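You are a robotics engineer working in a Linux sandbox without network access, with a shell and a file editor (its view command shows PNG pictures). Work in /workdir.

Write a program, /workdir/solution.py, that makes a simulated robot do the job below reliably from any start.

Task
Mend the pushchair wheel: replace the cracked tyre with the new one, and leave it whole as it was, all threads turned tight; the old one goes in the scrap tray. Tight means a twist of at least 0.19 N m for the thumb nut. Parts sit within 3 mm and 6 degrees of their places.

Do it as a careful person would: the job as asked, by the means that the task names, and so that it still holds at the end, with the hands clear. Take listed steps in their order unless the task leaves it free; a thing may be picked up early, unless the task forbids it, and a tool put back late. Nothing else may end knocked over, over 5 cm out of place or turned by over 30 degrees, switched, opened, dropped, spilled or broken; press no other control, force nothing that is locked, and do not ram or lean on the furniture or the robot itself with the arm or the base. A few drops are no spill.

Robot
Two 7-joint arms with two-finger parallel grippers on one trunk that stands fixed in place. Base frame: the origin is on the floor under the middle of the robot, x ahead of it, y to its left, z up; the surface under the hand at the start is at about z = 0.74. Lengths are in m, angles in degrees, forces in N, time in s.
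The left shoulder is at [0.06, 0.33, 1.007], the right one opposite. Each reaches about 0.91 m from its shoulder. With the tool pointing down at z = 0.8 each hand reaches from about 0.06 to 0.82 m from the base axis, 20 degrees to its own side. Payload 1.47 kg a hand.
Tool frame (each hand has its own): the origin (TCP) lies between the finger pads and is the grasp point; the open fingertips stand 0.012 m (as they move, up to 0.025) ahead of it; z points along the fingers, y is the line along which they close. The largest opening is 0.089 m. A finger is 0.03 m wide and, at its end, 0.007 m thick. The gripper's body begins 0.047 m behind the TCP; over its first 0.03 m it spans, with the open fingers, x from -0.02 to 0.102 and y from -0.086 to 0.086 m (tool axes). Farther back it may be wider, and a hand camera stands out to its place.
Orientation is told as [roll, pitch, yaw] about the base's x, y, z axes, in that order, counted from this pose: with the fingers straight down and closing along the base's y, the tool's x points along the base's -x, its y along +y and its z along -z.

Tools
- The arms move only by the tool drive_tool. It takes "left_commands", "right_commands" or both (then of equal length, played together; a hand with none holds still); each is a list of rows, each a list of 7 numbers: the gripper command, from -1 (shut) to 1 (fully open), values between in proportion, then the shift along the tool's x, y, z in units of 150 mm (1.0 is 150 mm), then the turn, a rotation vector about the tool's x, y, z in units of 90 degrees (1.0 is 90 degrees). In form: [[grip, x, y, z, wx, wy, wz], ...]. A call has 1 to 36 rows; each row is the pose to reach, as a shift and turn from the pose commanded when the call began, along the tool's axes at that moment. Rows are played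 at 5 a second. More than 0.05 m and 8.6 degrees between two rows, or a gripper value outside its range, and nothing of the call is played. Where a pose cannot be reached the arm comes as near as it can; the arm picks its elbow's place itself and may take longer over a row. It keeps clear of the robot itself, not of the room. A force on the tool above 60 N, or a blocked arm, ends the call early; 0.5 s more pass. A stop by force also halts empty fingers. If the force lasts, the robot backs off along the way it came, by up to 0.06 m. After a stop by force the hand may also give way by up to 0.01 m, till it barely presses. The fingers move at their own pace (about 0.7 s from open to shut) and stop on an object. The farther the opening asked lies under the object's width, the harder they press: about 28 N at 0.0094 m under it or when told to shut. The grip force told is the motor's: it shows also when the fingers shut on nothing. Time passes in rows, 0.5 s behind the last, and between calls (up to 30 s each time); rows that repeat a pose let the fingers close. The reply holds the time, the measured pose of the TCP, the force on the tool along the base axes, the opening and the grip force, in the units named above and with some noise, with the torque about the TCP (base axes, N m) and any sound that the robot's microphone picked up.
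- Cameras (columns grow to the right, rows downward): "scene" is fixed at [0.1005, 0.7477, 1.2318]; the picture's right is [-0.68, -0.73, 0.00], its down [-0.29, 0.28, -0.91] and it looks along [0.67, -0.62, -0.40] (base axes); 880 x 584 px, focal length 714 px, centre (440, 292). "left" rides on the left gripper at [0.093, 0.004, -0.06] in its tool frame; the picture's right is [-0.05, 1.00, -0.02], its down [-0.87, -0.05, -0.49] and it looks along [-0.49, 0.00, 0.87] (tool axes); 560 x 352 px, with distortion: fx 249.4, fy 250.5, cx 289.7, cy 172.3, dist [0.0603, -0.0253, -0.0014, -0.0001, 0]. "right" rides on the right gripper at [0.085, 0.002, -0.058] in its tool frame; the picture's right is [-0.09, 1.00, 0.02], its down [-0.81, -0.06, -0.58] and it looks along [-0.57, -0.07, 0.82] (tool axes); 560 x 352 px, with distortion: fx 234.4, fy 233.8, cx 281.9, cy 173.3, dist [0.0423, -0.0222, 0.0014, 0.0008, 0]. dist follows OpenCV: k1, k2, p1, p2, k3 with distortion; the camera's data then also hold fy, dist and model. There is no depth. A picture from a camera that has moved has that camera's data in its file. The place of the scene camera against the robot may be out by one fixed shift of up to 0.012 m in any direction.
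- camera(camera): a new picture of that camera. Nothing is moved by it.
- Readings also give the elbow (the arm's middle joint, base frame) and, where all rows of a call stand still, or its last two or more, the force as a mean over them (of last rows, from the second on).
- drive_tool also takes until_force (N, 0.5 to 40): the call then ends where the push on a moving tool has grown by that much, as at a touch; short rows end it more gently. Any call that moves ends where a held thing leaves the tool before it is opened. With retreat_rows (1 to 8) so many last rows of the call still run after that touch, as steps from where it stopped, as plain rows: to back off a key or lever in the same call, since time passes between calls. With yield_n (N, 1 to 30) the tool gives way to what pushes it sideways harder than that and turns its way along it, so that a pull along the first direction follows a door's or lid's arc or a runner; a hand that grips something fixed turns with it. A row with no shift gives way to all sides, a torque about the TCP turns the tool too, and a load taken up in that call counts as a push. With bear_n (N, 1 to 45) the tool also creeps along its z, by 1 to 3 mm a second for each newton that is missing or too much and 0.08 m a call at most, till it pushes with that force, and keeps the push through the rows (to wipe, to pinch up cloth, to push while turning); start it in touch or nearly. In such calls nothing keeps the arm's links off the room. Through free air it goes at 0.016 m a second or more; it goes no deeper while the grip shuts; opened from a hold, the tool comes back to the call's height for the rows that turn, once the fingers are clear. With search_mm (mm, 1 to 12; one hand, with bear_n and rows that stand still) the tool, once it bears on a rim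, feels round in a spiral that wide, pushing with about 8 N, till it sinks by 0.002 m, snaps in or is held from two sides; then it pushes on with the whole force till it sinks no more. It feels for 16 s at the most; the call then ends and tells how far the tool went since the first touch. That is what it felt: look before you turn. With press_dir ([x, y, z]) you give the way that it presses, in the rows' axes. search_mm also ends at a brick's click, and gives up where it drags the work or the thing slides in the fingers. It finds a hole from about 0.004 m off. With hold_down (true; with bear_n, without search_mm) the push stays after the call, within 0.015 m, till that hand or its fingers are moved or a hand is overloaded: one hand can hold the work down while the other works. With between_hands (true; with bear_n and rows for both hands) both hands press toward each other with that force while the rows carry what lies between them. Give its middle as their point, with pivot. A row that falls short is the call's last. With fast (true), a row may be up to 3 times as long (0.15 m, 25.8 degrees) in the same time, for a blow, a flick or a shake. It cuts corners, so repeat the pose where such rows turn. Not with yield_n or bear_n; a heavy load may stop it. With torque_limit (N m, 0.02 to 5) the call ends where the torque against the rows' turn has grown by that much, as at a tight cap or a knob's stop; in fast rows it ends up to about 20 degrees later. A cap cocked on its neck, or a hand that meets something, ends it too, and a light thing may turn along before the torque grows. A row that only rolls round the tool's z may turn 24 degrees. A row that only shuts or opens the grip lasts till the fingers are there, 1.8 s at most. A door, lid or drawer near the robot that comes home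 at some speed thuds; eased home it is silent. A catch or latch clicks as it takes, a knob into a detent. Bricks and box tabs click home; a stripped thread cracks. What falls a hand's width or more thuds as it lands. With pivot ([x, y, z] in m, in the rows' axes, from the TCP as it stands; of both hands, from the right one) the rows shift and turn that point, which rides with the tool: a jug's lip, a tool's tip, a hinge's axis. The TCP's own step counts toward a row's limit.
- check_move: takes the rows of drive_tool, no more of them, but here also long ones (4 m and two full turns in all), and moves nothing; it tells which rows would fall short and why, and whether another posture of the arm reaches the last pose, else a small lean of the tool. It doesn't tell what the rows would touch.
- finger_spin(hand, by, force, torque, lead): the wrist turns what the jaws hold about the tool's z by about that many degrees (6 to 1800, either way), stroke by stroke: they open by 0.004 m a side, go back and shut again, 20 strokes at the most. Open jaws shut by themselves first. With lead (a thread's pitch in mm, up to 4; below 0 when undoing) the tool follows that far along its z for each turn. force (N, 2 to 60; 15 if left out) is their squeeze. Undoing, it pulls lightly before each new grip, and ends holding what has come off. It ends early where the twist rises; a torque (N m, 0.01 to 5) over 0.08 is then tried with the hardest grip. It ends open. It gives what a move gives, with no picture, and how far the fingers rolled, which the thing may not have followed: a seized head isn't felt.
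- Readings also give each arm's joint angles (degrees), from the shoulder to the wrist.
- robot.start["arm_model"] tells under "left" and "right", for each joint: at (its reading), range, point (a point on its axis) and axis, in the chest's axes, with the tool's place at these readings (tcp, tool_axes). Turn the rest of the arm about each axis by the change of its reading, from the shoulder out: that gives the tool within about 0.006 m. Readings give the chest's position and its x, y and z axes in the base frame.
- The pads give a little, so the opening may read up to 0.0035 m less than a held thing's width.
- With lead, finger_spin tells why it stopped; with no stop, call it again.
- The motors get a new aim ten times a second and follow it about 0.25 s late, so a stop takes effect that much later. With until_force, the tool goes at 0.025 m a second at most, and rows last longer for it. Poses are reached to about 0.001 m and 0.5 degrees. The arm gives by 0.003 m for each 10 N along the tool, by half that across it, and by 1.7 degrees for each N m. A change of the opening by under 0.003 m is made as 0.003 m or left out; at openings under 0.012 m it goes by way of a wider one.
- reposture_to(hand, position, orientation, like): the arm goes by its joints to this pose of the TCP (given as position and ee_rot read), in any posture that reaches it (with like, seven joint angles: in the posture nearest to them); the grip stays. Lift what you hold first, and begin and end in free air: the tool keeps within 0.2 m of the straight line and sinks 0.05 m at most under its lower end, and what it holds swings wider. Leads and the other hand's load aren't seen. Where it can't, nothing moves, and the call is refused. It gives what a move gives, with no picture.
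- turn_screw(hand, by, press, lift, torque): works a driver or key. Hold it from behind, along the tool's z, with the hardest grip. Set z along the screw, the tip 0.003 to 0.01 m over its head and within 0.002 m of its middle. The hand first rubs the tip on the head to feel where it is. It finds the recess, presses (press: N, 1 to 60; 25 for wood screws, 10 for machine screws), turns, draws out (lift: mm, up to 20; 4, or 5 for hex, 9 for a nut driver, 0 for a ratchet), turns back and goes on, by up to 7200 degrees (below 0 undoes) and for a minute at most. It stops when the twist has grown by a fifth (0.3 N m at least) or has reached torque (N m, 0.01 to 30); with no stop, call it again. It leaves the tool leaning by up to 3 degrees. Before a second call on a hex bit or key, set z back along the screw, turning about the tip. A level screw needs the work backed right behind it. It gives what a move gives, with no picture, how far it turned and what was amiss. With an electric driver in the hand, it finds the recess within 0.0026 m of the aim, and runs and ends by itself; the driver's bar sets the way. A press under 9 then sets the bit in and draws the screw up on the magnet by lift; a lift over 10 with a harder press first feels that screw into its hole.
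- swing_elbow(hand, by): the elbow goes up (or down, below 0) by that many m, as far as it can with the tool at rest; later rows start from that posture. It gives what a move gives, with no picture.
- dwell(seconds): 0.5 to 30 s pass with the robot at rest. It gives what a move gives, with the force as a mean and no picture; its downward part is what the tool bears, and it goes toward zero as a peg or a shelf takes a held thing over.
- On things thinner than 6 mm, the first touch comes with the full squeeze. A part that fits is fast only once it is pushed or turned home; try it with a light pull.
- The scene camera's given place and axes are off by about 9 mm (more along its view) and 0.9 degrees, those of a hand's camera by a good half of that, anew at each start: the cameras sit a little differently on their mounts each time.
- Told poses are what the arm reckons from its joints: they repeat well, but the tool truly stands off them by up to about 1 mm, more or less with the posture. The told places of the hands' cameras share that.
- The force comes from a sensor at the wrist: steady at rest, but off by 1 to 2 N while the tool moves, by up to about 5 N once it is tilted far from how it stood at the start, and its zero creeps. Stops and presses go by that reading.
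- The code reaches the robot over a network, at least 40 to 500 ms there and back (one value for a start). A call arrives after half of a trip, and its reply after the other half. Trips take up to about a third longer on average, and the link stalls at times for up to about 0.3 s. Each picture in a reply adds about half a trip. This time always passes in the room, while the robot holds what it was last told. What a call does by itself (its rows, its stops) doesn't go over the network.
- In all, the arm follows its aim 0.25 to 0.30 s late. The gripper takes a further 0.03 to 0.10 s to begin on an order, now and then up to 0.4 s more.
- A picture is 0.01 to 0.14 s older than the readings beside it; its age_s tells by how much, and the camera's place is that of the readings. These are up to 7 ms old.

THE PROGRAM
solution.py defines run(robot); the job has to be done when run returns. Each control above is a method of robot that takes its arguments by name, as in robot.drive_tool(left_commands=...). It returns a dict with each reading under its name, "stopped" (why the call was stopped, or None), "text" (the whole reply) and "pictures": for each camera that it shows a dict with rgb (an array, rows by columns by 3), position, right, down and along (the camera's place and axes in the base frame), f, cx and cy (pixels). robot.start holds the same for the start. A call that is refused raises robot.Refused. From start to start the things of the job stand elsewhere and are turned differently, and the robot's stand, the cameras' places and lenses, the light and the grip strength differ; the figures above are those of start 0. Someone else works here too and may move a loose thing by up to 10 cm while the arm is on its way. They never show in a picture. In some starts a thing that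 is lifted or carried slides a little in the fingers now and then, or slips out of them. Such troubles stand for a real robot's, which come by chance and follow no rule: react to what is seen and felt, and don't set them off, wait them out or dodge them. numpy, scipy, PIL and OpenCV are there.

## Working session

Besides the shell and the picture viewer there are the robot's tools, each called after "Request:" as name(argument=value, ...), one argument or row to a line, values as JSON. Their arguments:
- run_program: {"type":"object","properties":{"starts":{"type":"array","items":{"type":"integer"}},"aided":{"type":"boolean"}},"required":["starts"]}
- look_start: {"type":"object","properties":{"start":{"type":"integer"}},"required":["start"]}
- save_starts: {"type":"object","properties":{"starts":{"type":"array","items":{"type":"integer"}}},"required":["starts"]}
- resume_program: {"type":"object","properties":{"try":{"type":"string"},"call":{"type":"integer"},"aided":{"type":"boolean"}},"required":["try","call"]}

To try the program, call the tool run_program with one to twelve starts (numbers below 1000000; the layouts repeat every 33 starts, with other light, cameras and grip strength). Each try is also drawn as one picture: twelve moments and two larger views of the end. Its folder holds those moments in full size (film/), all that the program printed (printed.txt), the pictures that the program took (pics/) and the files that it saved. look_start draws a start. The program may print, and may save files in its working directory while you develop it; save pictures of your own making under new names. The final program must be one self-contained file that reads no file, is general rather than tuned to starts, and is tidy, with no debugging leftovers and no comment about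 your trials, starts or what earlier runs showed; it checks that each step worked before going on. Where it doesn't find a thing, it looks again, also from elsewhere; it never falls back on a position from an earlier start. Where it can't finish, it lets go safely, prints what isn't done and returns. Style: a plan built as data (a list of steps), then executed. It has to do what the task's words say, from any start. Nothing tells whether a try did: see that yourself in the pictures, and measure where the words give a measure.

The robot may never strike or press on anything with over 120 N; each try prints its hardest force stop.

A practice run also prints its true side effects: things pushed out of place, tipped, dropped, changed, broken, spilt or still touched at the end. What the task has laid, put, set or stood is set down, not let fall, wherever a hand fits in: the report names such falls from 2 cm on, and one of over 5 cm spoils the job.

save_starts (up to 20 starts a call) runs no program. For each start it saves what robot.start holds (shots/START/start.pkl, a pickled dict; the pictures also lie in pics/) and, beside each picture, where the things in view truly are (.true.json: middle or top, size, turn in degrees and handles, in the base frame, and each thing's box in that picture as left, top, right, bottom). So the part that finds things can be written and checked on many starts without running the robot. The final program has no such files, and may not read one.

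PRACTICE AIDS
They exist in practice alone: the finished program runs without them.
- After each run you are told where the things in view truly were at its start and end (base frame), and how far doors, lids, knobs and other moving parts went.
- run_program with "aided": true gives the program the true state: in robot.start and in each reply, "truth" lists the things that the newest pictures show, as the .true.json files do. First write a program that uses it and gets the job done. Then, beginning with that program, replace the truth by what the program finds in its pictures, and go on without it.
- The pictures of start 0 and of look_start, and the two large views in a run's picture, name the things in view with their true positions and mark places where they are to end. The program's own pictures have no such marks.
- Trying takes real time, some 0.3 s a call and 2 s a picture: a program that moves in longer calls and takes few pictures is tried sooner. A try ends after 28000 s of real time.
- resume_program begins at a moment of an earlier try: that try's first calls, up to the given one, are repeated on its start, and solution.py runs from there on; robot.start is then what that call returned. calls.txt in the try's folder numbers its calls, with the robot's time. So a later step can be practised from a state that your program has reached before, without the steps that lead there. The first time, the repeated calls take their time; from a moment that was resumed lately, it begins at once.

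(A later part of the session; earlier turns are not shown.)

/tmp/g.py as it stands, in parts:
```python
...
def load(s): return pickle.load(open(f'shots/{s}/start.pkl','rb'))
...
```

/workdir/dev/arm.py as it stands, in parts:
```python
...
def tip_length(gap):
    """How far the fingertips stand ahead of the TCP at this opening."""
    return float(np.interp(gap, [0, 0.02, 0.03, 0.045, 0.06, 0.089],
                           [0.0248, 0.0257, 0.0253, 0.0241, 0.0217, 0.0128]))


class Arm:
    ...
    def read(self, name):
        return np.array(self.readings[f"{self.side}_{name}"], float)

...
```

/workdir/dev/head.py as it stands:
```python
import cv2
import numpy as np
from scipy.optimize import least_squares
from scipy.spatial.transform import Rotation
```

View /tmp/m.png

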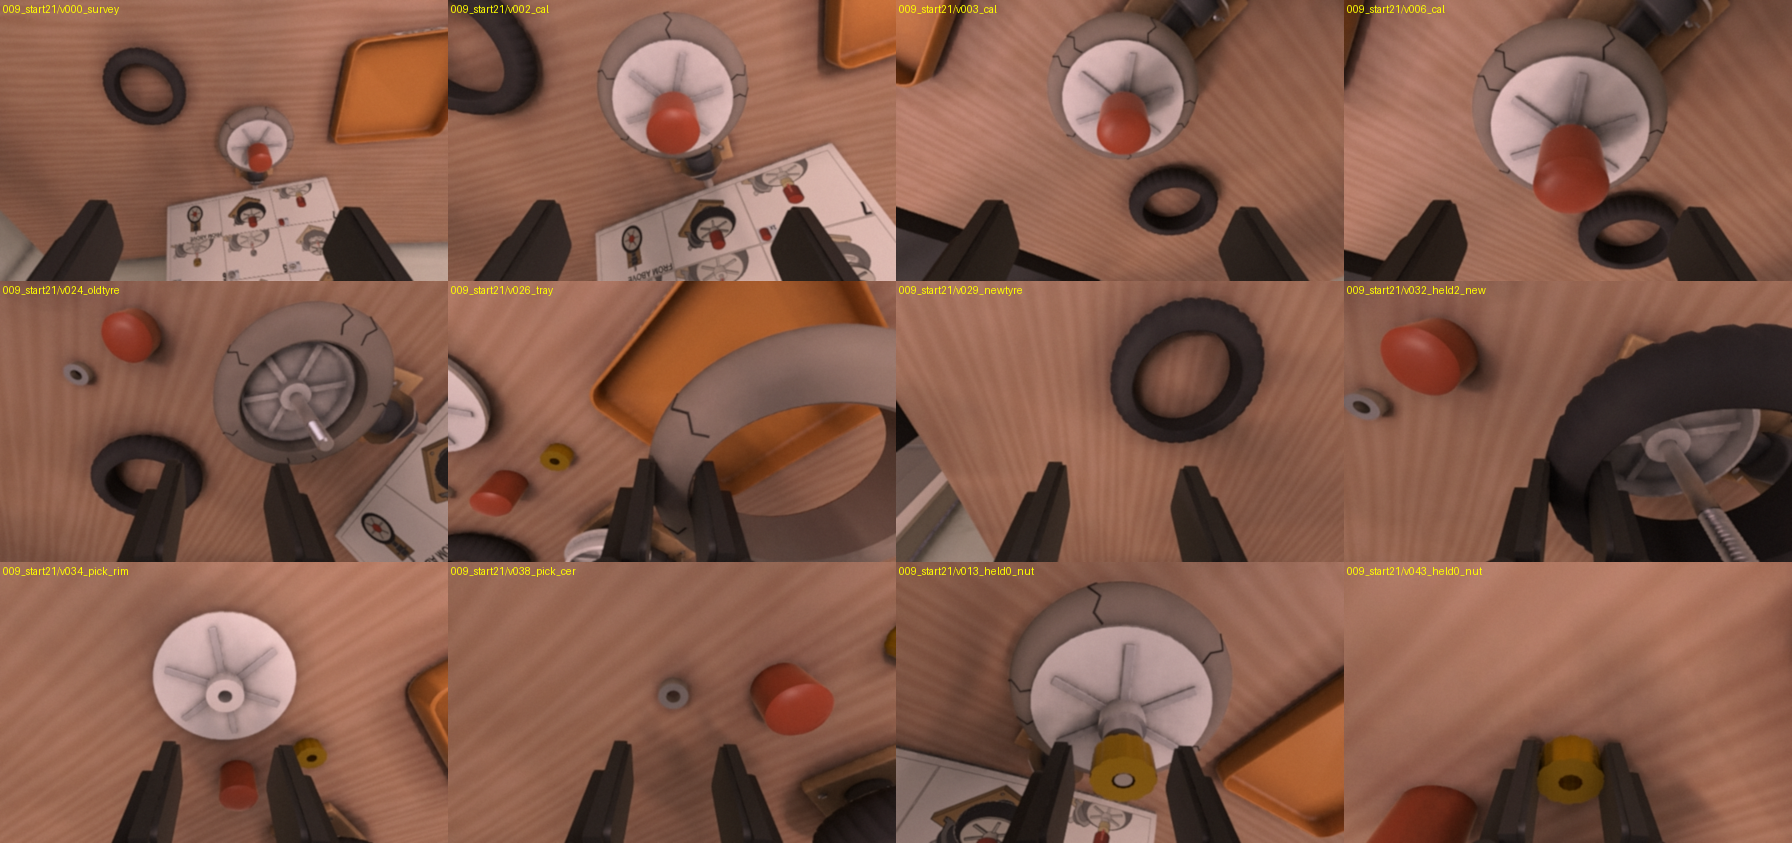

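```bash
cd /workdir/dev
cat > vision.py <<'E'
# ---------------------------------------------------------------- seeing

UP = np.array([0.0, 0.0, 1.0])


def unit(vectors):
    return vectors / np.maximum(np.linalg.norm(vectors, axis=-1, keepdims=True), 1e-12)


def turned(rotation_vector):
    return Rotation.from_rotvec(rotation_vector).as_matrix()


def colour_channels(rgb):
    """Lightness, red against green and yellow against blue."""
    red, green, blue = np.moveaxis(rgb.astype(np.float32), -1, 0)
    return np.dstack([(red + green + blue) / 3, 0.9 * (red - green), 0.9 * ((red + green) / 2 - blue)])


def sample(image, pixels):
    pixels = np.asarray(pixels, np.float32)
    grid = pixels.reshape(len(pixels), -1, 2)
    values = cv2.remap(image, grid, None, cv2.INTER_LINEAR, borderMode=cv2.BORDER_REPLICATE)
    return values.reshape(pixels.shape[:-1] + image.shape[2:])


class View:
    """A picture with its camera and, for a hand's camera, the pose and opening of that hand."""

    def __init__(self, picture, hand=None, mount=np.zeros(6)):
        self.picture, self.hand = picture, hand
        self.rgb = np.asarray(picture["rgb"], np.float32)
        self.channels = cv2.GaussianBlur(colour_channels(self.rgb), (0, 0), 0.7)
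        u, _, v = np.linalg.svd(np.array([picture["right"], picture["down"], picture["along"]], float))
        self.told_axes = u @ v
        self.remount(mount)

    def remount(self, mount):
        """Corrects the told camera by a shift and a turn in its own axes."""
        self.position = np.asarray(self.picture["position"], float) + self.told_axes.T @ mount[:3]
        self.axes = turned(mount[3:]) @ self.told_axes

    def project(self, points):
        local = (points - self.position) @ self.axes.T
        depth = np.maximum(local[..., 2], 1e-3)
        x, y = local[..., 0] / depth, local[..., 1] / depth
        if "dist" in self.picture:
            k1, k2, p1, p2 = self.picture["dist"][:4]
            r2 = np.minimum(x * x + y * y, 2.5)
            radial = 1 + k1 * r2 + k2 * r2 * r2
            x, y = (x * radial + 2 * p1 * x * y + p2 * (r2 + 2 * x * x),
                    y * radial + p1 * (r2 + 2 * y * y) + 2 * p2 * x * y)
        f = self.picture["f"]
        return np.stack([f * x + self.picture["cx"], self.picture.get("fy", f) * y + self.picture["cy"]], -1) - 0.5

    def shows(self, points, border=3):
        """Which points lie in the picture and not behind the fingers."""
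        pixels = self.project(points)
        height, width = self.rgb.shape[:2]
        seen = ((pixels >= border) & (pixels <= [width - 1 - border, height - 1 - border])).all(-1)
        if self.hand:
            place, axes, gap = self.hand
            start, eye = (points - place) @ axes, (self.position - place) @ axes
            inverse = 1 / (eye - start + 1e-12)
            tip = tip_length(gap)
            for sign in (-1, 1):
                for wide, outer, front in ((0.0165, 0.010, tip + 0.001), (0.0165, 0.018, tip - 0.008),
                                           (0.019, 0.045, tip - 0.042)):
                    inner = gap / 2 - 0.0003 if front > 0 else gap / 2 - 0.012
                    a = (np.array([-wide, sign * inner, -0.06]) - start) * inverse
                    b = (np.array([wide, sign * (gap / 2 + outer), front]) - start) * inverse
                    enter, leave = np.minimum(a, b).max(-1), np.maximum(a, b).min(-1)
                    seen &= ~((leave > enter) & (leave > 0) & (enter < 1))
        return seen

    def from_above(self, middle, reach, height, pitch):
        """The picture laid flat on a level plane: its colours, which of them are seen, and their places."""
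        steps = np.arange(-round(reach / pitch), round(reach / pitch) + 1) * pitch
        places = np.stack(np.meshgrid(middle[0] + steps, middle[1] + steps, [height], indexing="ij"), -1)[:, :, 0]
        return sample(self.rgb, np.clip(self.project(places), -9, 2000)), self.shows(places), places

    def find_edges(self, pixels, normals, span):
        """Per pixel: the offset along its normal of the nearby strongest colour edge, and its strength."""
        offsets = np.arange(-span - 1.0, span + 1.01, 0.5)
        along = normals @ [[0, 1], [-1, 0]]
        lines = pixels[:, None] + offsets[None, :, None] * normals[:, None]
        profile = sum(sample(self.channels, lines + k * along[:, None]) for k in (-1, 0, 1)) / 3
        slope = np.linalg.norm(profile[:, 2:] - profile[:, :-2], axis=-1)
        offsets = offsets[1:-1]
        middle, before, after = slope[:, 1:-1], slope[:, :-2], slope[:, 2:]
        peaks = (middle >= before) & (middle > after)
        best = np.argmax(peaks * middle * np.exp(-0.7 * (offsets[1:-1] / span) ** 2), axis=1)
        rows = np.arange(len(pixels))
        a, b, c = before[rows, best], middle[rows, best], after[rows, best]
        fine = 0.25 * (a - c) / np.minimum(a - 2 * b + c, -1e-6)
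        return offsets[1:-1][best] + np.clip(fine, -0.25, 0.25), b * peaks[rows, best]


class Round:
    """A turned part in its own axes, its foot at the origin: drums (radius, bottom, top), a bore, a tread."""

    def __init__(self, drums=(), circles=(), sides=(), bore=None, tread=None):
        self.drums, self.circles, self.sides, self.bore, self.tread = drums, circles, sides, bore, tread

    def contour(self, eye):
        """Points and tangents of the edges that an eye at this place sees."""
        points, tangents = [], []
        facing = np.arctan2(eye[1], eye[0])
        for radius, height in self.circles:
            angles = facing + np.linspace(0, 2 * np.pi, int(24 + 1200 * radius), endpoint=False)
            out = np.stack([np.cos(angles), np.sin(angles), 0 * angles], -1)
            points.append(radius * out + height * UP)
            tangents.append(np.cross(UP, out))
        for radius, bottom, top in self.sides:
            spread = np.arccos(min(1.0, radius / max(np.hypot(eye[0], eye[1]), 1e-9)))
            heights = np.arange(bottom + 0.002, top - 0.001, 0.002)
            for angle in (facing - spread, facing + spread) if spread > 0.8 else ():
                points.append(radius * np.array([np.cos(angle), np.sin(angle), 0]) + heights[:, None] * UP)
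                tangents.append(np.tile(UP, (len(heights), 1)))
        points, tangents = np.vstack(points), np.vstack(tangents)
        seen = np.ones(len(points), bool)
        for radius, bottom, top in self.drums:
            seen &= self.ray_radii(points, eye, bottom, top)[0] > radius - 0.0002
        if self.bore:
            seen &= self.ray_radii(points, eye, *self.bore[1:])[1] < self.bore[0] + 0.0002
        points, tangents = points[seen], tangents[seen]
        if self.tread:
            ring, tube, height = self.tread
            angles = np.linspace(0, 2 * np.pi, 110, endpoint=False)
            out = np.stack([np.cos(angles), np.sin(angles), 0 * angles], -1)
            sight = eye - ring * out - height * UP
            across, upward = (sight * out).sum(-1), sight[:, 2]
            lean = np.arctan2(upward, across) - np.arccos(np.minimum(1.0, tube / np.hypot(across, upward)))
            skin = (ring + tube * np.cos(lean))[:, None] * out + (height + tube * np.sin(lean))[:, None] * UP
            points, tangents = np.vstack([points, skin]), np.vstack([tangents, np.gradient(skin, axis=0)])
        return points, unit(tangents)

    @staticmethod
    def ray_radii(points, eye, bottom, top):
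        """How near to and far from the axis the lines of sight run between two heights."""
        ray = eye - points
        rise = np.where(np.abs(ray[:, 2]) < 1e-9, 1e-9, ray[:, 2])
        a, b = (bottom - points[:, 2]) / rise, (top - points[:, 2]) / rise
        enter, leave = np.clip(np.minimum(a, b), 0, 1), np.clip(np.maximum(a, b), 0, 1)
        nearest = -(points[:, :2] * ray[:, :2]).sum(-1) / np.maximum((ray[:, :2] ** 2).sum(-1), 1e-12)
        radius = [np.linalg.norm(points[:, :2] + t[:, None] * ray[:, :2], axis=-1)
                  for t in (np.clip(nearest, enter, leave), enter, leave)]
        crosses = leave - enter > 1e-4
        return np.where(crosses, radius[0], np.inf), np.where(crosses, np.maximum(radius[1], radius[2]), 0.0)


class Square:
    """The top edge of a square tray with round corners."""

    def __init__(self, half, corner, height):
        straight = np.linspace(corner - half, half - corner, 30)
        angles = np.linspace(0, np.pi / 2, 7)[1:-1]
        quarter = np.vstack([np.stack([half + 0 * straight, straight], -1),
                             half - corner + corner * np.stack([np.cos(angles), np.sin(angles)], -1)])
        flat = np.vstack([quarter @ np.linalg.matrix_power([[0, 1], [-1, 0]], k) for k in range(4)])
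        self.points = np.column_stack([flat, np.full(len(flat), height)])
        self.tangents = unit(np.roll(self.points, -1, 0) - np.roll(self.points, 1, 0))

    def contour(self, eye):
        return self.points, self.tangents


def match_contours(views, shape, pose_of, start, slack, spans=(5, 3, 2, 1.5), mount_of=None):
    """Fits numbers, which pose_of turns into a foot and axes, so that the shape's contour meets the edges.

    slack tells how far each number may stray from its start. Returns the numbers and the share of the
    contour that lies on an edge.
    """
    start, slack = np.array(start, float), np.array(slack, float)
    numbers, share = start.copy(), 0.0
    for span in spans:
        foot, axes = pose_of(numbers)
        marks = []
        for view in views:
            if mount_of:
                view.remount(mount_of(numbers))
            points, tangents = shape.contour((view.position - foot) @ axes)
            seen = view.shows(foot + points @ axes.T)
            points, tangents = points[seen], tangents[seen]
            if len(points) < 15:
                continue
            pixels = view.project(foot + points @ axes.T)
            normals = unit(view.project(foot + (points + 1e-4 * tangents) @ axes.T) - pixels) @ [[0, 1], [-1, 0]]
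            offsets, strength = view.find_edges(pixels, normals, span)
            marks.append((view, points, normals, (pixels * normals).sum(-1) + offsets, strength))
        if not marks:
            return numbers, 0.0
        strength = np.concatenate([mark[4] for mark in marks])

        def misses(values):
            foot, axes = pose_of(values)
            result = []
            for view, points, normals, targets, _ in marks:
                if mount_of:
                    view.remount(mount_of(values))
                result.append((view.project(foot + points @ axes.T) * normals).sum(-1) - targets)
            return np.concatenate(result)

        for _ in range(3):
            miss = misses(numbers)
            slopes = np.stack([(misses(numbers + step) - miss) / 1e-5 for step in 1e-5 * np.eye(len(start))], -1)
            weights = np.clip(strength / 8 - 0.15, 0, 1) / (1 + (miss / (0.4 * span)) ** 2) ** 2
            numbers -= np.linalg.solve(slopes.T @ (weights[:, None] * slopes) + np.diag(slack ** -2),
                                       slopes.T @ (weights * miss) + (numbers - start) / slack ** 2)
        share = float(np.mean((np.abs(misses(numbers)) < 0.9) & (strength > 2.5)))
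    return numbers, share
E
cat > tv.py <<'E'
import pickle,glob,json,sys
from PIL import Image
for f in ('head.py','arm.py','vision.py'): exec(open('/workdir/dev/'+f).read())
np.set_printoptions(suppress=True,precision=2,linewidth=170)
def ld(f,mount=np.zeros(6)):
    d=pickle.load(open(f,'rb')); v=View(d['pic'],(d['place'],d['axes'],d['gap']) if d['cam']!='scene' else None,mount); v.d=d; return v
def draw(v,shape,foot,axes,sc=4,pad=14,size=None):
    p,_=shape.contour((v.position-foot)@axes); P=foot+p@axes.T; s=v.shows(P); px=v.project(P)
    H,W=v.rgb.shape[:2]
    lo=np.clip(px.min(0)-pad,0,[W-9,H-9]).astype(int); hi=np.clip(px.max(0)+pad,lo+8,[W,H]).astype(int)
    if size: sc=size/max(hi-lo)
    im=cv2.resize(v.rgb[lo[1]:hi[1],lo[0]:hi[0]],None,fx=sc,fy=sc,interpolation=cv2.INTER_CUBIC)
    im=np.clip(im*min(2.5,230/np.percentile(im,99)),0,255).astype(np.uint8)
    for q,k in zip(px,s):
        q=(q-lo+0.5)*sc-0.5; cv2.circle(im,(int(round(q[0])),int(round(q[1]))),1,(0,255,0) if k else (0,0,255),-1)
    return im
def sheet(ims,cols,size,out='/tmp/m.png'):
    W=np.zeros((size*((len(ims)+cols-1)//cols),size*cols,3),np.uint8)
    for i,im in enumerate(ims):
        im=im[:size,:size]; W[size*(i//cols):size*(i//cols)+im.shape[0],size*(i%cols):size*(i%cols)+im.shape[1]]=im
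    Image.fromarray(W).save(out)
E
cat > t1.py <<'E'
exec(open('/workdir/dev/tv.py').read())
ims=[]
for run in ('009_start6','009_start21'):
    vs=[ld(f) for f in sorted(glob.glob(f'/workdir/runs/{run}/*_cal.pkl'))]
    T=vs[0].d['truth']; z0=vs[0].d['z0']; c=np.array([*T['hub cap']['centre'][:2],z0])
    for R in (0.0545,0.055,0.0555):
        sh=Round(drums=[(0.022,0.092,0.132)],circles=[(R,0.078)])
        x,s=match_contours(vs,sh,lambda x:(x[:3],np.eye(3)),[*c,0,0,0,0,0,0],[.01,.01,.0001,.005,.005,.005,.01,.01,.01],spans=(12,8,5,3,2,1.5,1.5),mount_of=lambda x:x[3:])
        print(run,R,(x[:3]-c)*1000,x[3:6]*1000,np.degrees(x[6:]),s)
        if R==0.055: best=x
        res=[]
        for v in vs:
            v.remount(x[3:]); y,s=match_contours([v],sh,lambda x:(x[:3],np.eye(3)),x[:3],[.01]*3,spans=(2,1.5)); res+=list((y-x[:3])*1000)
        print('    ',np.array(res))
    np.save(f'/tmp/{run}.npy',best)
    for v in vs: v.remount(best[3:])
    sh=Round(drums=[(0.02,0.095,0.131)],circles=[(0.055,0.078),(0.02,0.095),(0.02,0.129)],sides=[(0.02,0.095,0.131)],tread=(0.057,0.015,0.059))
    ims.append(draw(vs[4],sh,best[:3],np.eye(3),size=800))
sheet(ims,2,800)
E
python3 t1.py
```

```text
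009_start6 0.0545 [ 0.07 -0.55  0.  ] [ 1.85 -4.75 10.82] [-0.28 -0.2  -0.1 ] 0.9537037037037037
     [-0.2   0.23  0.69  0.04 -0.11 -0.09  0.19 -0.17  0.55 -0.08  0.05  0.01 -0.07  0.01 -0.21 -0.07  0.09  0.04]
009_start6 0.055 [ 0.09 -0.56  0.  ] [ 1.75 -5.04  9.29] [-0.19 -0.24 -0.13] 0.952054794520548
     [-0.14  0.21  0.3  -0.04 -0.15 -0.5   0.16 -0.1   0.16 -0.1   0.03  0.09 -0.06  0.03 -0.13 -0.09  0.13  0.11]
009_start6 0.0555 [ 0.08 -0.56  0.  ] [ 1.71 -5.37  7.76] [-0.07 -0.26 -0.14] 0.952054794520548
     [-0.06  0.14 -0.07 -0.12 -0.2  -0.86  0.18 -0.02 -0.21 -0.1   0.01  0.19 -0.04  0.01 -0.03 -0.06  0.06  0.2 ]
009_start21 0.0545 [ 0.24 -0.23  0.  ] [-1.15 -2.17 12.41] [0.17 0.49 0.26] 1.0
     [ 0.03 -0.1   0.38  0.21  0.    0.55  0.12 -0.17  0.55 -0.08  0.09  0.02 -0.01  0.01 -0.11 -0.01 -0.09 -0.43]
009_start21 0.055 [ 0.26 -0.26  0.  ] [-1.07 -2.37 10.91] [0.26 0.5  0.27] 0.997716894977169
     [ 0.06 -0.1   0.03  0.15 -0.02  0.19  0.1  -0.09  0.19 -0.11  0.09  0.13  0.    0.04  0.03 -0.04 -0.04 -0.29]
009_start21 0.0555 [ 0.27 -0.27  0.  ] [-1.01 -2.61  9.4 ] [0.37 0.5  0.28] 0.9977272727272727
     [ 0.13 -0.11 -0.3   0.1  -0.07 -0.14  0.07 -0.02 -0.15 -0.13  0.06  0.29  0.03  0.05  0.19 -0.07 -0.02 -0.13]
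```

View /tmp/m.png

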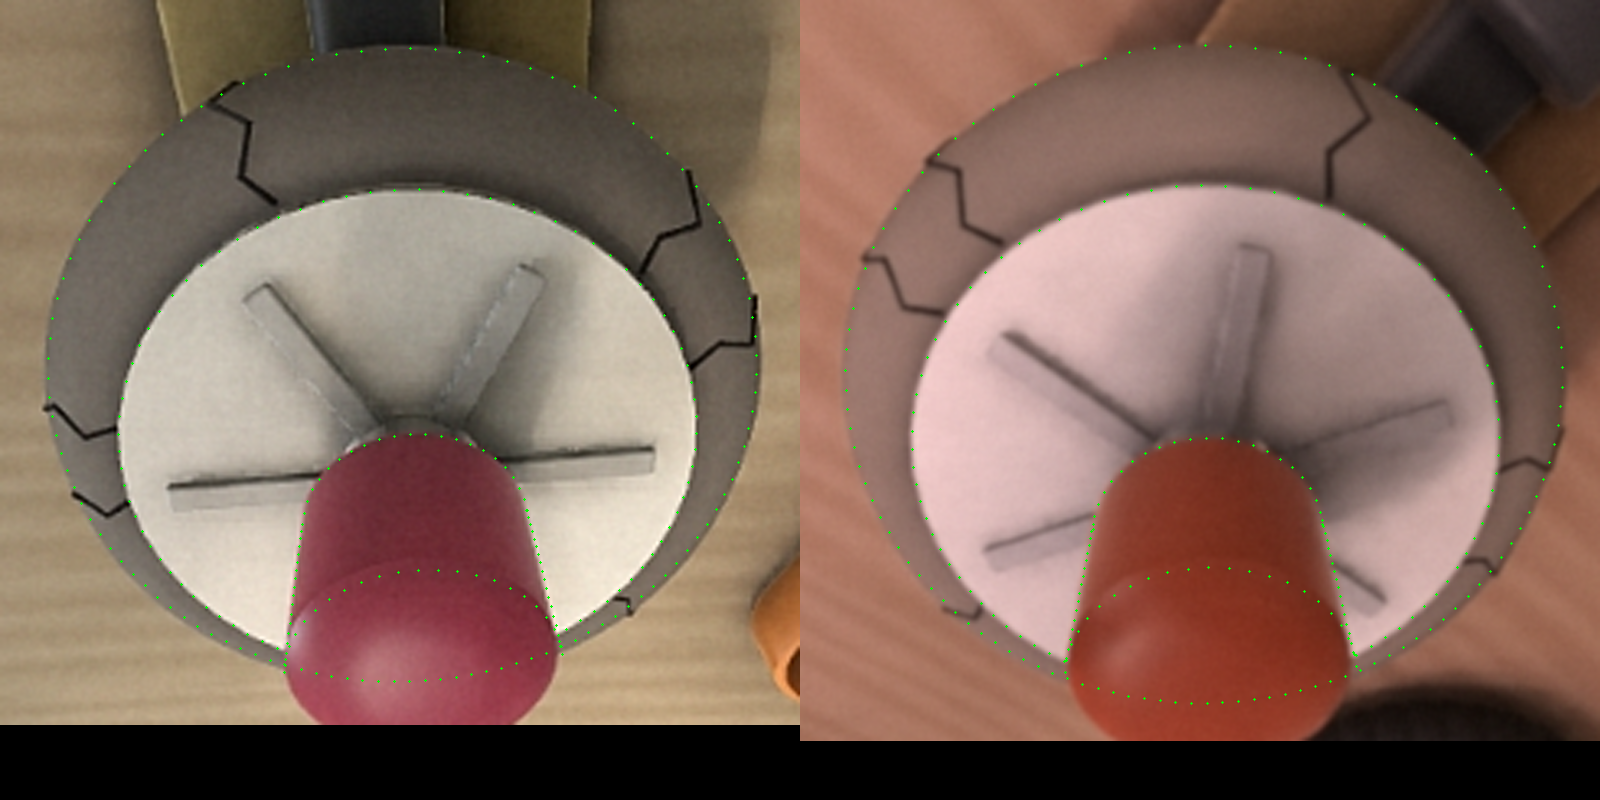

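```bash
cd /workdir/dev; python3 - <<'E'
s=open('vision.py').read()
old=s[s.index("        points, tangents = np.vstack(points), np.vstack(tangents)\n"):s.index("    @staticmethod\n    def ray_radii")]
new='''        inner = sum(map(len, points))
        if self.tread:
            ring, tube, height = self.tread
            angles = np.linspace(0, 2 * np.pi, 110, endpoint=False)
            out = np.stack([np.cos(angles), np.sin(angles), 0 * angles], -1)
            sight = eye - ring * out - height * UP
            across, upward = (sight * out).sum(-1), sight[:, 2]
            lean = np.arctan2(upward, across) - np.arccos(np.minimum(1.0, tube / np.hypot(across, upward)))
            points.append((ring + tube * np.cos(lean))[:, None] * out + (height + tube * np.sin(lean))[:, None] * UP)
            tangents.append(np.gradient(points[-1], axis=0))
        points, tangents = np.vstack(points), np.vstack(tangents)
        seen = np.ones(len(points), bool)
        for radius, bottom, top in self.drums:
            seen &= self.ray_radii(points, eye, bottom, top)[0] > radius - 0.0002
        if self.bore:
            seen[:inner] &= self.ray_radii(points[:inner], eye, *self.bore[1:])[1] < self.bore[0] + 0.0002
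        return points[seen], unit(tangents[seen])

'''
open('vision.py','w').write(s.replace(old,new))
E
cat > t2.py <<'E'
exec(open('/workdir/dev/tv.py').read())
def cyl(r,h,hole=None): return Round(drums=[(r,0,h)],circles=[(r,0),(r,h)]+([(hole,h)] if hole else []),sides=[(r,0,h)])
SH={'cap':cyl(0.02,0.034),'nut':cyl(0.0145,0.014,0.0053),'cer':cyl(0.011,0.010,0.0053),
 'rim':Round(drums=[(0.0135,0.018,0.032)],circles=[(0.055,0.018),(0.0135,0.032),(0.0053,0.032)]),
 'new':Round(circles=[(0.05,0.03),(0.05,0)],bore=(0.05,0,0.03),tread=(0.057,0.015,0.015))}
SH['old']=SH['new']
NM={'cap':'hub cap','nut':'thumb nut','cer':'axle spacer','rim':'outer rim','new':'new tyre','old':'cracked tyre'}
ims=[]
for run,tags in (('009_start6',['pick_cap','held1_cap','pick_nut','held2_nut','pick_cer','held2_cer','stack_rim','held1_rim','newtyre','held2_new','held1_old','oldtyre']),):
    cal=np.load(f'/tmp/{run}.npy')
    for tag in tags:
        v=ld(glob.glob(f'/workdir/runs/{run}/*_{tag}.pkl')[0],cal[3:]); k={'newtyre':'new','oldtyre':'old'}.get(tag,tag[-3:])
        t=v.d['truth'][NM[k]]; f=np.array(t['centre'])-[0,0,t['size'][2]/2]
        pose=lambda x:(x[:3],turned([x[3],x[4],0]))
        x,s=match_contours([v],SH[k],pose,[*f,0,0],[.003]*3+[.05 if 'held' in tag else 1e-4]*2)
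        print(tag,(x[:3]-f)*1000,np.degrees(x[3:]),round(s,2),'tool',1000*(x[:3]-v.d['place'])@v.d['axes'])
        ims.append(draw(v,SH[k],*pose(x),size=440))
sheet(ims,4,440)
E
python3 t2.py
```

```text
pick_cap [-0.32 -1.21 -3.69] [-0. -0.] 0.87 tool [ -0.79  -0.71 101.09]
held1_cap [-0.19 -1.69 -2.17] [0.99 0.48] 0.53 tool [-1.89 -0.18 30.37]
pick_nut [-0.29 -0.13  1.3 ] [-0. -0.] 0.95 tool [-0.26 -0.94 95.  ]
held2_nut [-0.48  1.38  0.8 ] [-0.11 -0.26] 0.96 tool [ 0.53 -0.21 26.5 ]
pick_cer [-0.33 -0.71 -0.25] [0. 0.] 0.93 tool [-0.63  0.36 97.75]
held2_cer [-0.27 -0.04 -0.75] [ 0.48 -0.64] 0.95 tool [-0.9   0.1  27.05]
stack_rim [-0.19 -0.26  0.15] [-0. -0.] 0.81 tool [ -0.85   0.47 118.35]
held1_rim [-0.04 -0.38 -0.19] [-0.28 -0.16] 0.85 tool [ 0.35  0.08 48.39]
newtyre [ 0.05 -0.31  1.79] [-0. -0.] 0.82 tool [ -0.36  62.12 168.2 ]
held2_new [-0.33 -0.79 -0.67] [-1.38 -1.26] 0.34 tool [-0.49 59.47 44.16]
held1_old [-0.83 -0.33 -0.49] [-1.58 -0.84] 0.54 tool [-1.41 58.68 45.48]
oldtyre [-0.58 -0.27 -0.34] [0. 0.] 0.58 tool [ -0.78  61.59 135.12]
```

View /tmp/m.png

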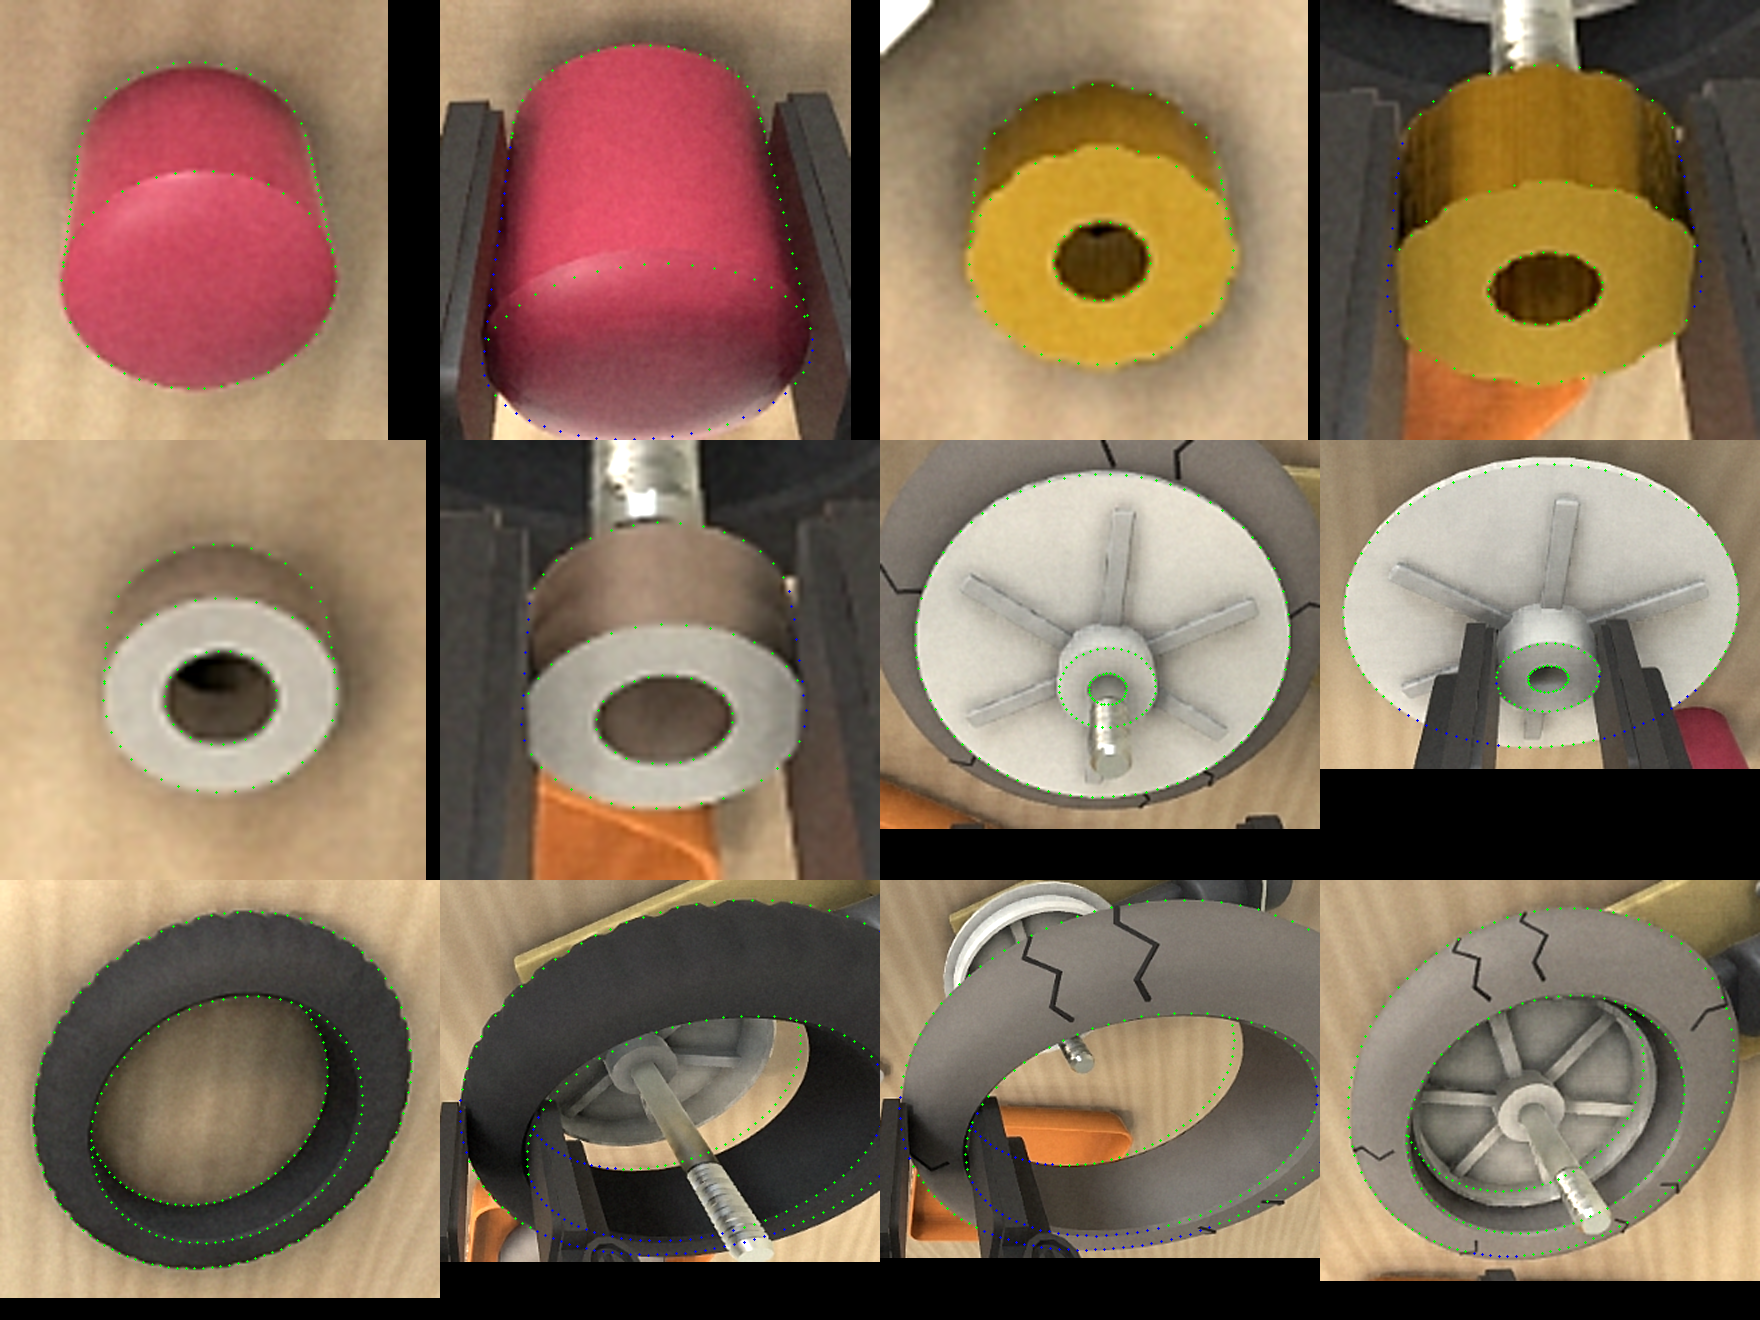

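```bash
cd /workdir; ls; ls dev; cat dev/head.py; cat dev/arm.py
```

```text
dev
pics
runs
shots
solution.py
start0
arm.py
collect.py
e1.py
e2.py
e3.py
e4.py
e5.py
e6.py
e7.py
head.py
mont.py
pm.py
t1.py
t2.py
tv.py
vision.py
xlib.py
import cv2
import numpy as np
from scipy.optimize import least_squares
from scipy.spatial.transform import Rotation

# ---------------------------------------------------------------- arms

TOOL_DOWN = np.diag([-1.0, 1.0, -1.0])
FULL_GAP = 0.089
SHOULDERS = {"left": np.array([0.06, 0.33, 1.007]), "right": np.array([0.06, -0.33, 1.007])}


class Trouble(Exception):
    """A step did not work out."""


def tool_axes(angles):
    return Rotation.from_euler("xyz", angles, degrees=True).as_matrix() @ TOOL_DOWN


def heading(degrees):
    return np.array([np.cos(np.radians(degrees)), np.sin(np.radians(degrees))])


def bearing(vector):
    return float(np.degrees(np.arctan2(vector[1], vector[0])))


def wrap(angle, period=360.0):
    return (angle + period / 2) % period - period / 2


def tip_length(gap):
    """How far the fingertips stand ahead of the TCP at this opening."""
    return float(np.interp(gap, [0, 0.02, 0.03, 0.045, 0.06, 0.089],
                           [0.0248, 0.0257, 0.0253, 0.0241, 0.0217, 0.0128]))


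class Arm:
    """One arm, moved to poses in the base frame: a place and [roll, pitch, yaw], the yaw unwrapped."""

    def __init__(self, robot, side, readings):
        self.robot, self.side, self.readings = robot, side, readings
        self.shoulder = SHOULDERS[side]
        self.grip = 1.0
        self.lens_shift, self.lens_turn = np.zeros(3), np.zeros(3)
        self.resync()

    def read(self, name):
        return np.array(self.readings[f"{self.side}_{name}"], float)

    @property
    def place(self):
        return self.read("position")

    @property
    def axes(self):
        return tool_axes(self.read("ee_rot"))

    @property
    def gap(self):
        return float(self.read("finger_gap"))

    @property
    def yaw(self):
        return float(self.aim_angles[2])

    def azimuth(self, place):
        return bearing(np.asarray(place)[:2] - self.shoulder[:2])

    def spare_reach(self, place):
        """How much farther out than this the hand could go, pointing down."""
        rise = place[2] + 0.247 - self.shoulder[2]
        reach = 0.076 + np.sqrt(max(0.649 ** 2 - rise ** 2, 0.0))
        return reach - np.linalg.norm(np.asarray(place)[:2] - self.shoulder[:2])

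    def resync(self):
        """Takes the measured pose for the commanded one; the last joint tells which turn the yaw is in."""
        self.aim, self.aim_angles = self.place, self.read("ee_rot")
        wrist = self.read("joint angles")[6] * (1 if self.side == "left" else -1)
        guess = self.azimuth(self.aim) + wrist - 180
        self.aim_angles[2] = guess + wrap(self.aim_angles[2] - guess)

    def call(self, control, **arguments):
        reply = getattr(self.robot, control)(**arguments)
        self.readings.update(reply)
        return reply

    def play(self, poses, **options):
        """Plays (place, angles) rows. Returns the reply, whose "short" tells that a row was out of reach."""
        axes = tool_axes(self.aim_angles)
        rows = []
        for place, angles in poses:
            turn = Rotation.from_matrix(axes.T @ tool_axes(angles)).as_rotvec(degrees=True)
            rows.append([float(v) for v in (self.grip, *(axes.T @ (place - self.aim) / 0.15), *(turn / 90))])
        start, start_angles = self.aim, self.aim_angles
        reply = self.call("drive_tool", **{f"{self.side}_commands": rows}, **options)
        reply["short"] = "out of reach" in reply["text"]
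        self.aim, self.aim_angles = (np.array(v, float) for v in poses[-1])
        if reply["stopped"] or reply["short"] or "bear_n" in options:
            line = self.aim - start
            if "until_force" in options and np.allclose(start_angles, self.aim_angles) and not reply["short"]:
                self.aim = start + line * (line @ (self.place - start)) / max(line @ line, 1e-12)
            else:
                self.resync()
        return reply

    def move(self, *places, yaw=None, tilt=(0.0, 0.0), gap=None, step=0.04, rest=0, **options):
        """Goes along straight lines through the places, turning on the longest of them."""
        if gap is not None:
            self.grip = float(np.clip(2 * gap / FULL_GAP - 1, -1, 1))
        corners = [self.aim] + [np.array(p, float) for p in places or [self.aim]]
        lengths = [np.linalg.norm(b - a) for a, b in zip(corners, corners[1:])]
        turning = int(np.argmax([np.linalg.norm((b - a)[:2]) for a, b in zip(corners, corners[1:])]))
        angles, goal = self.aim_angles, np.array([*tilt, self.yaw if yaw is None else yaw])
        poses = []
        for leg, (a, b) in enumerate(zip(corners, corners[1:])):
            turn = goal - angles if leg == turning else np.zeros(3)
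            count = int(max(1, np.ceil(lengths[leg] / step), np.ceil(np.abs(turn).sum() / 8)))
            poses += [(a + (b - a) * k / count, angles + turn * k / count) for k in range(1, count + 1)]
            angles = angles + turn
            if leg < len(lengths) - 1:
                poses.append(poses[-1])
        poses += [poses[-1]] * rest
        text = ""
        while True:
            count = 1
            while count < min(36, len(poses)) and np.abs(poses[count][1] - self.aim_angles).sum() < 170:
                count += 1
            reply = self.play(poses[:count], **options)
            poses, text = poses[count:], text + reply["text"]
            if not poses or reply["stopped"] or reply["short"]:
                return dict(reply, text=text)

    def shift(self, x=0.0, y=0.0, z=0.0, **options):
        return self.move(self.aim + [x, y, z], tilt=self.aim_angles[:2], **options)

    def settle(self, place, within=0.0003, **options):
        """Goes to a place in free air and trims the aim until the reading agrees with it."""
        place = np.array(place, float)
        self.move(place, rest=2, **options)
        for _ in range(3):
            error = place - self.place
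            if np.linalg.norm(error[:2]) < within and abs(error[2]) < 2 * within:
                break
            self.shift(*np.clip(error, -0.004, 0.004), rest=1)
        self.aim = place.copy() if np.linalg.norm(place - self.place) < 0.001 else self.place

    def feel_down(self, lowest, force=3.0, step=0.002):
        """Sinks until something is touched. Returns whether that happened above the lowest height."""
        return bool(self.shift(z=lowest - self.aim[2], step=step, until_force=force)["stopped"])

    def set_gap(self, gap):
        return self.shift(gap=gap)
```

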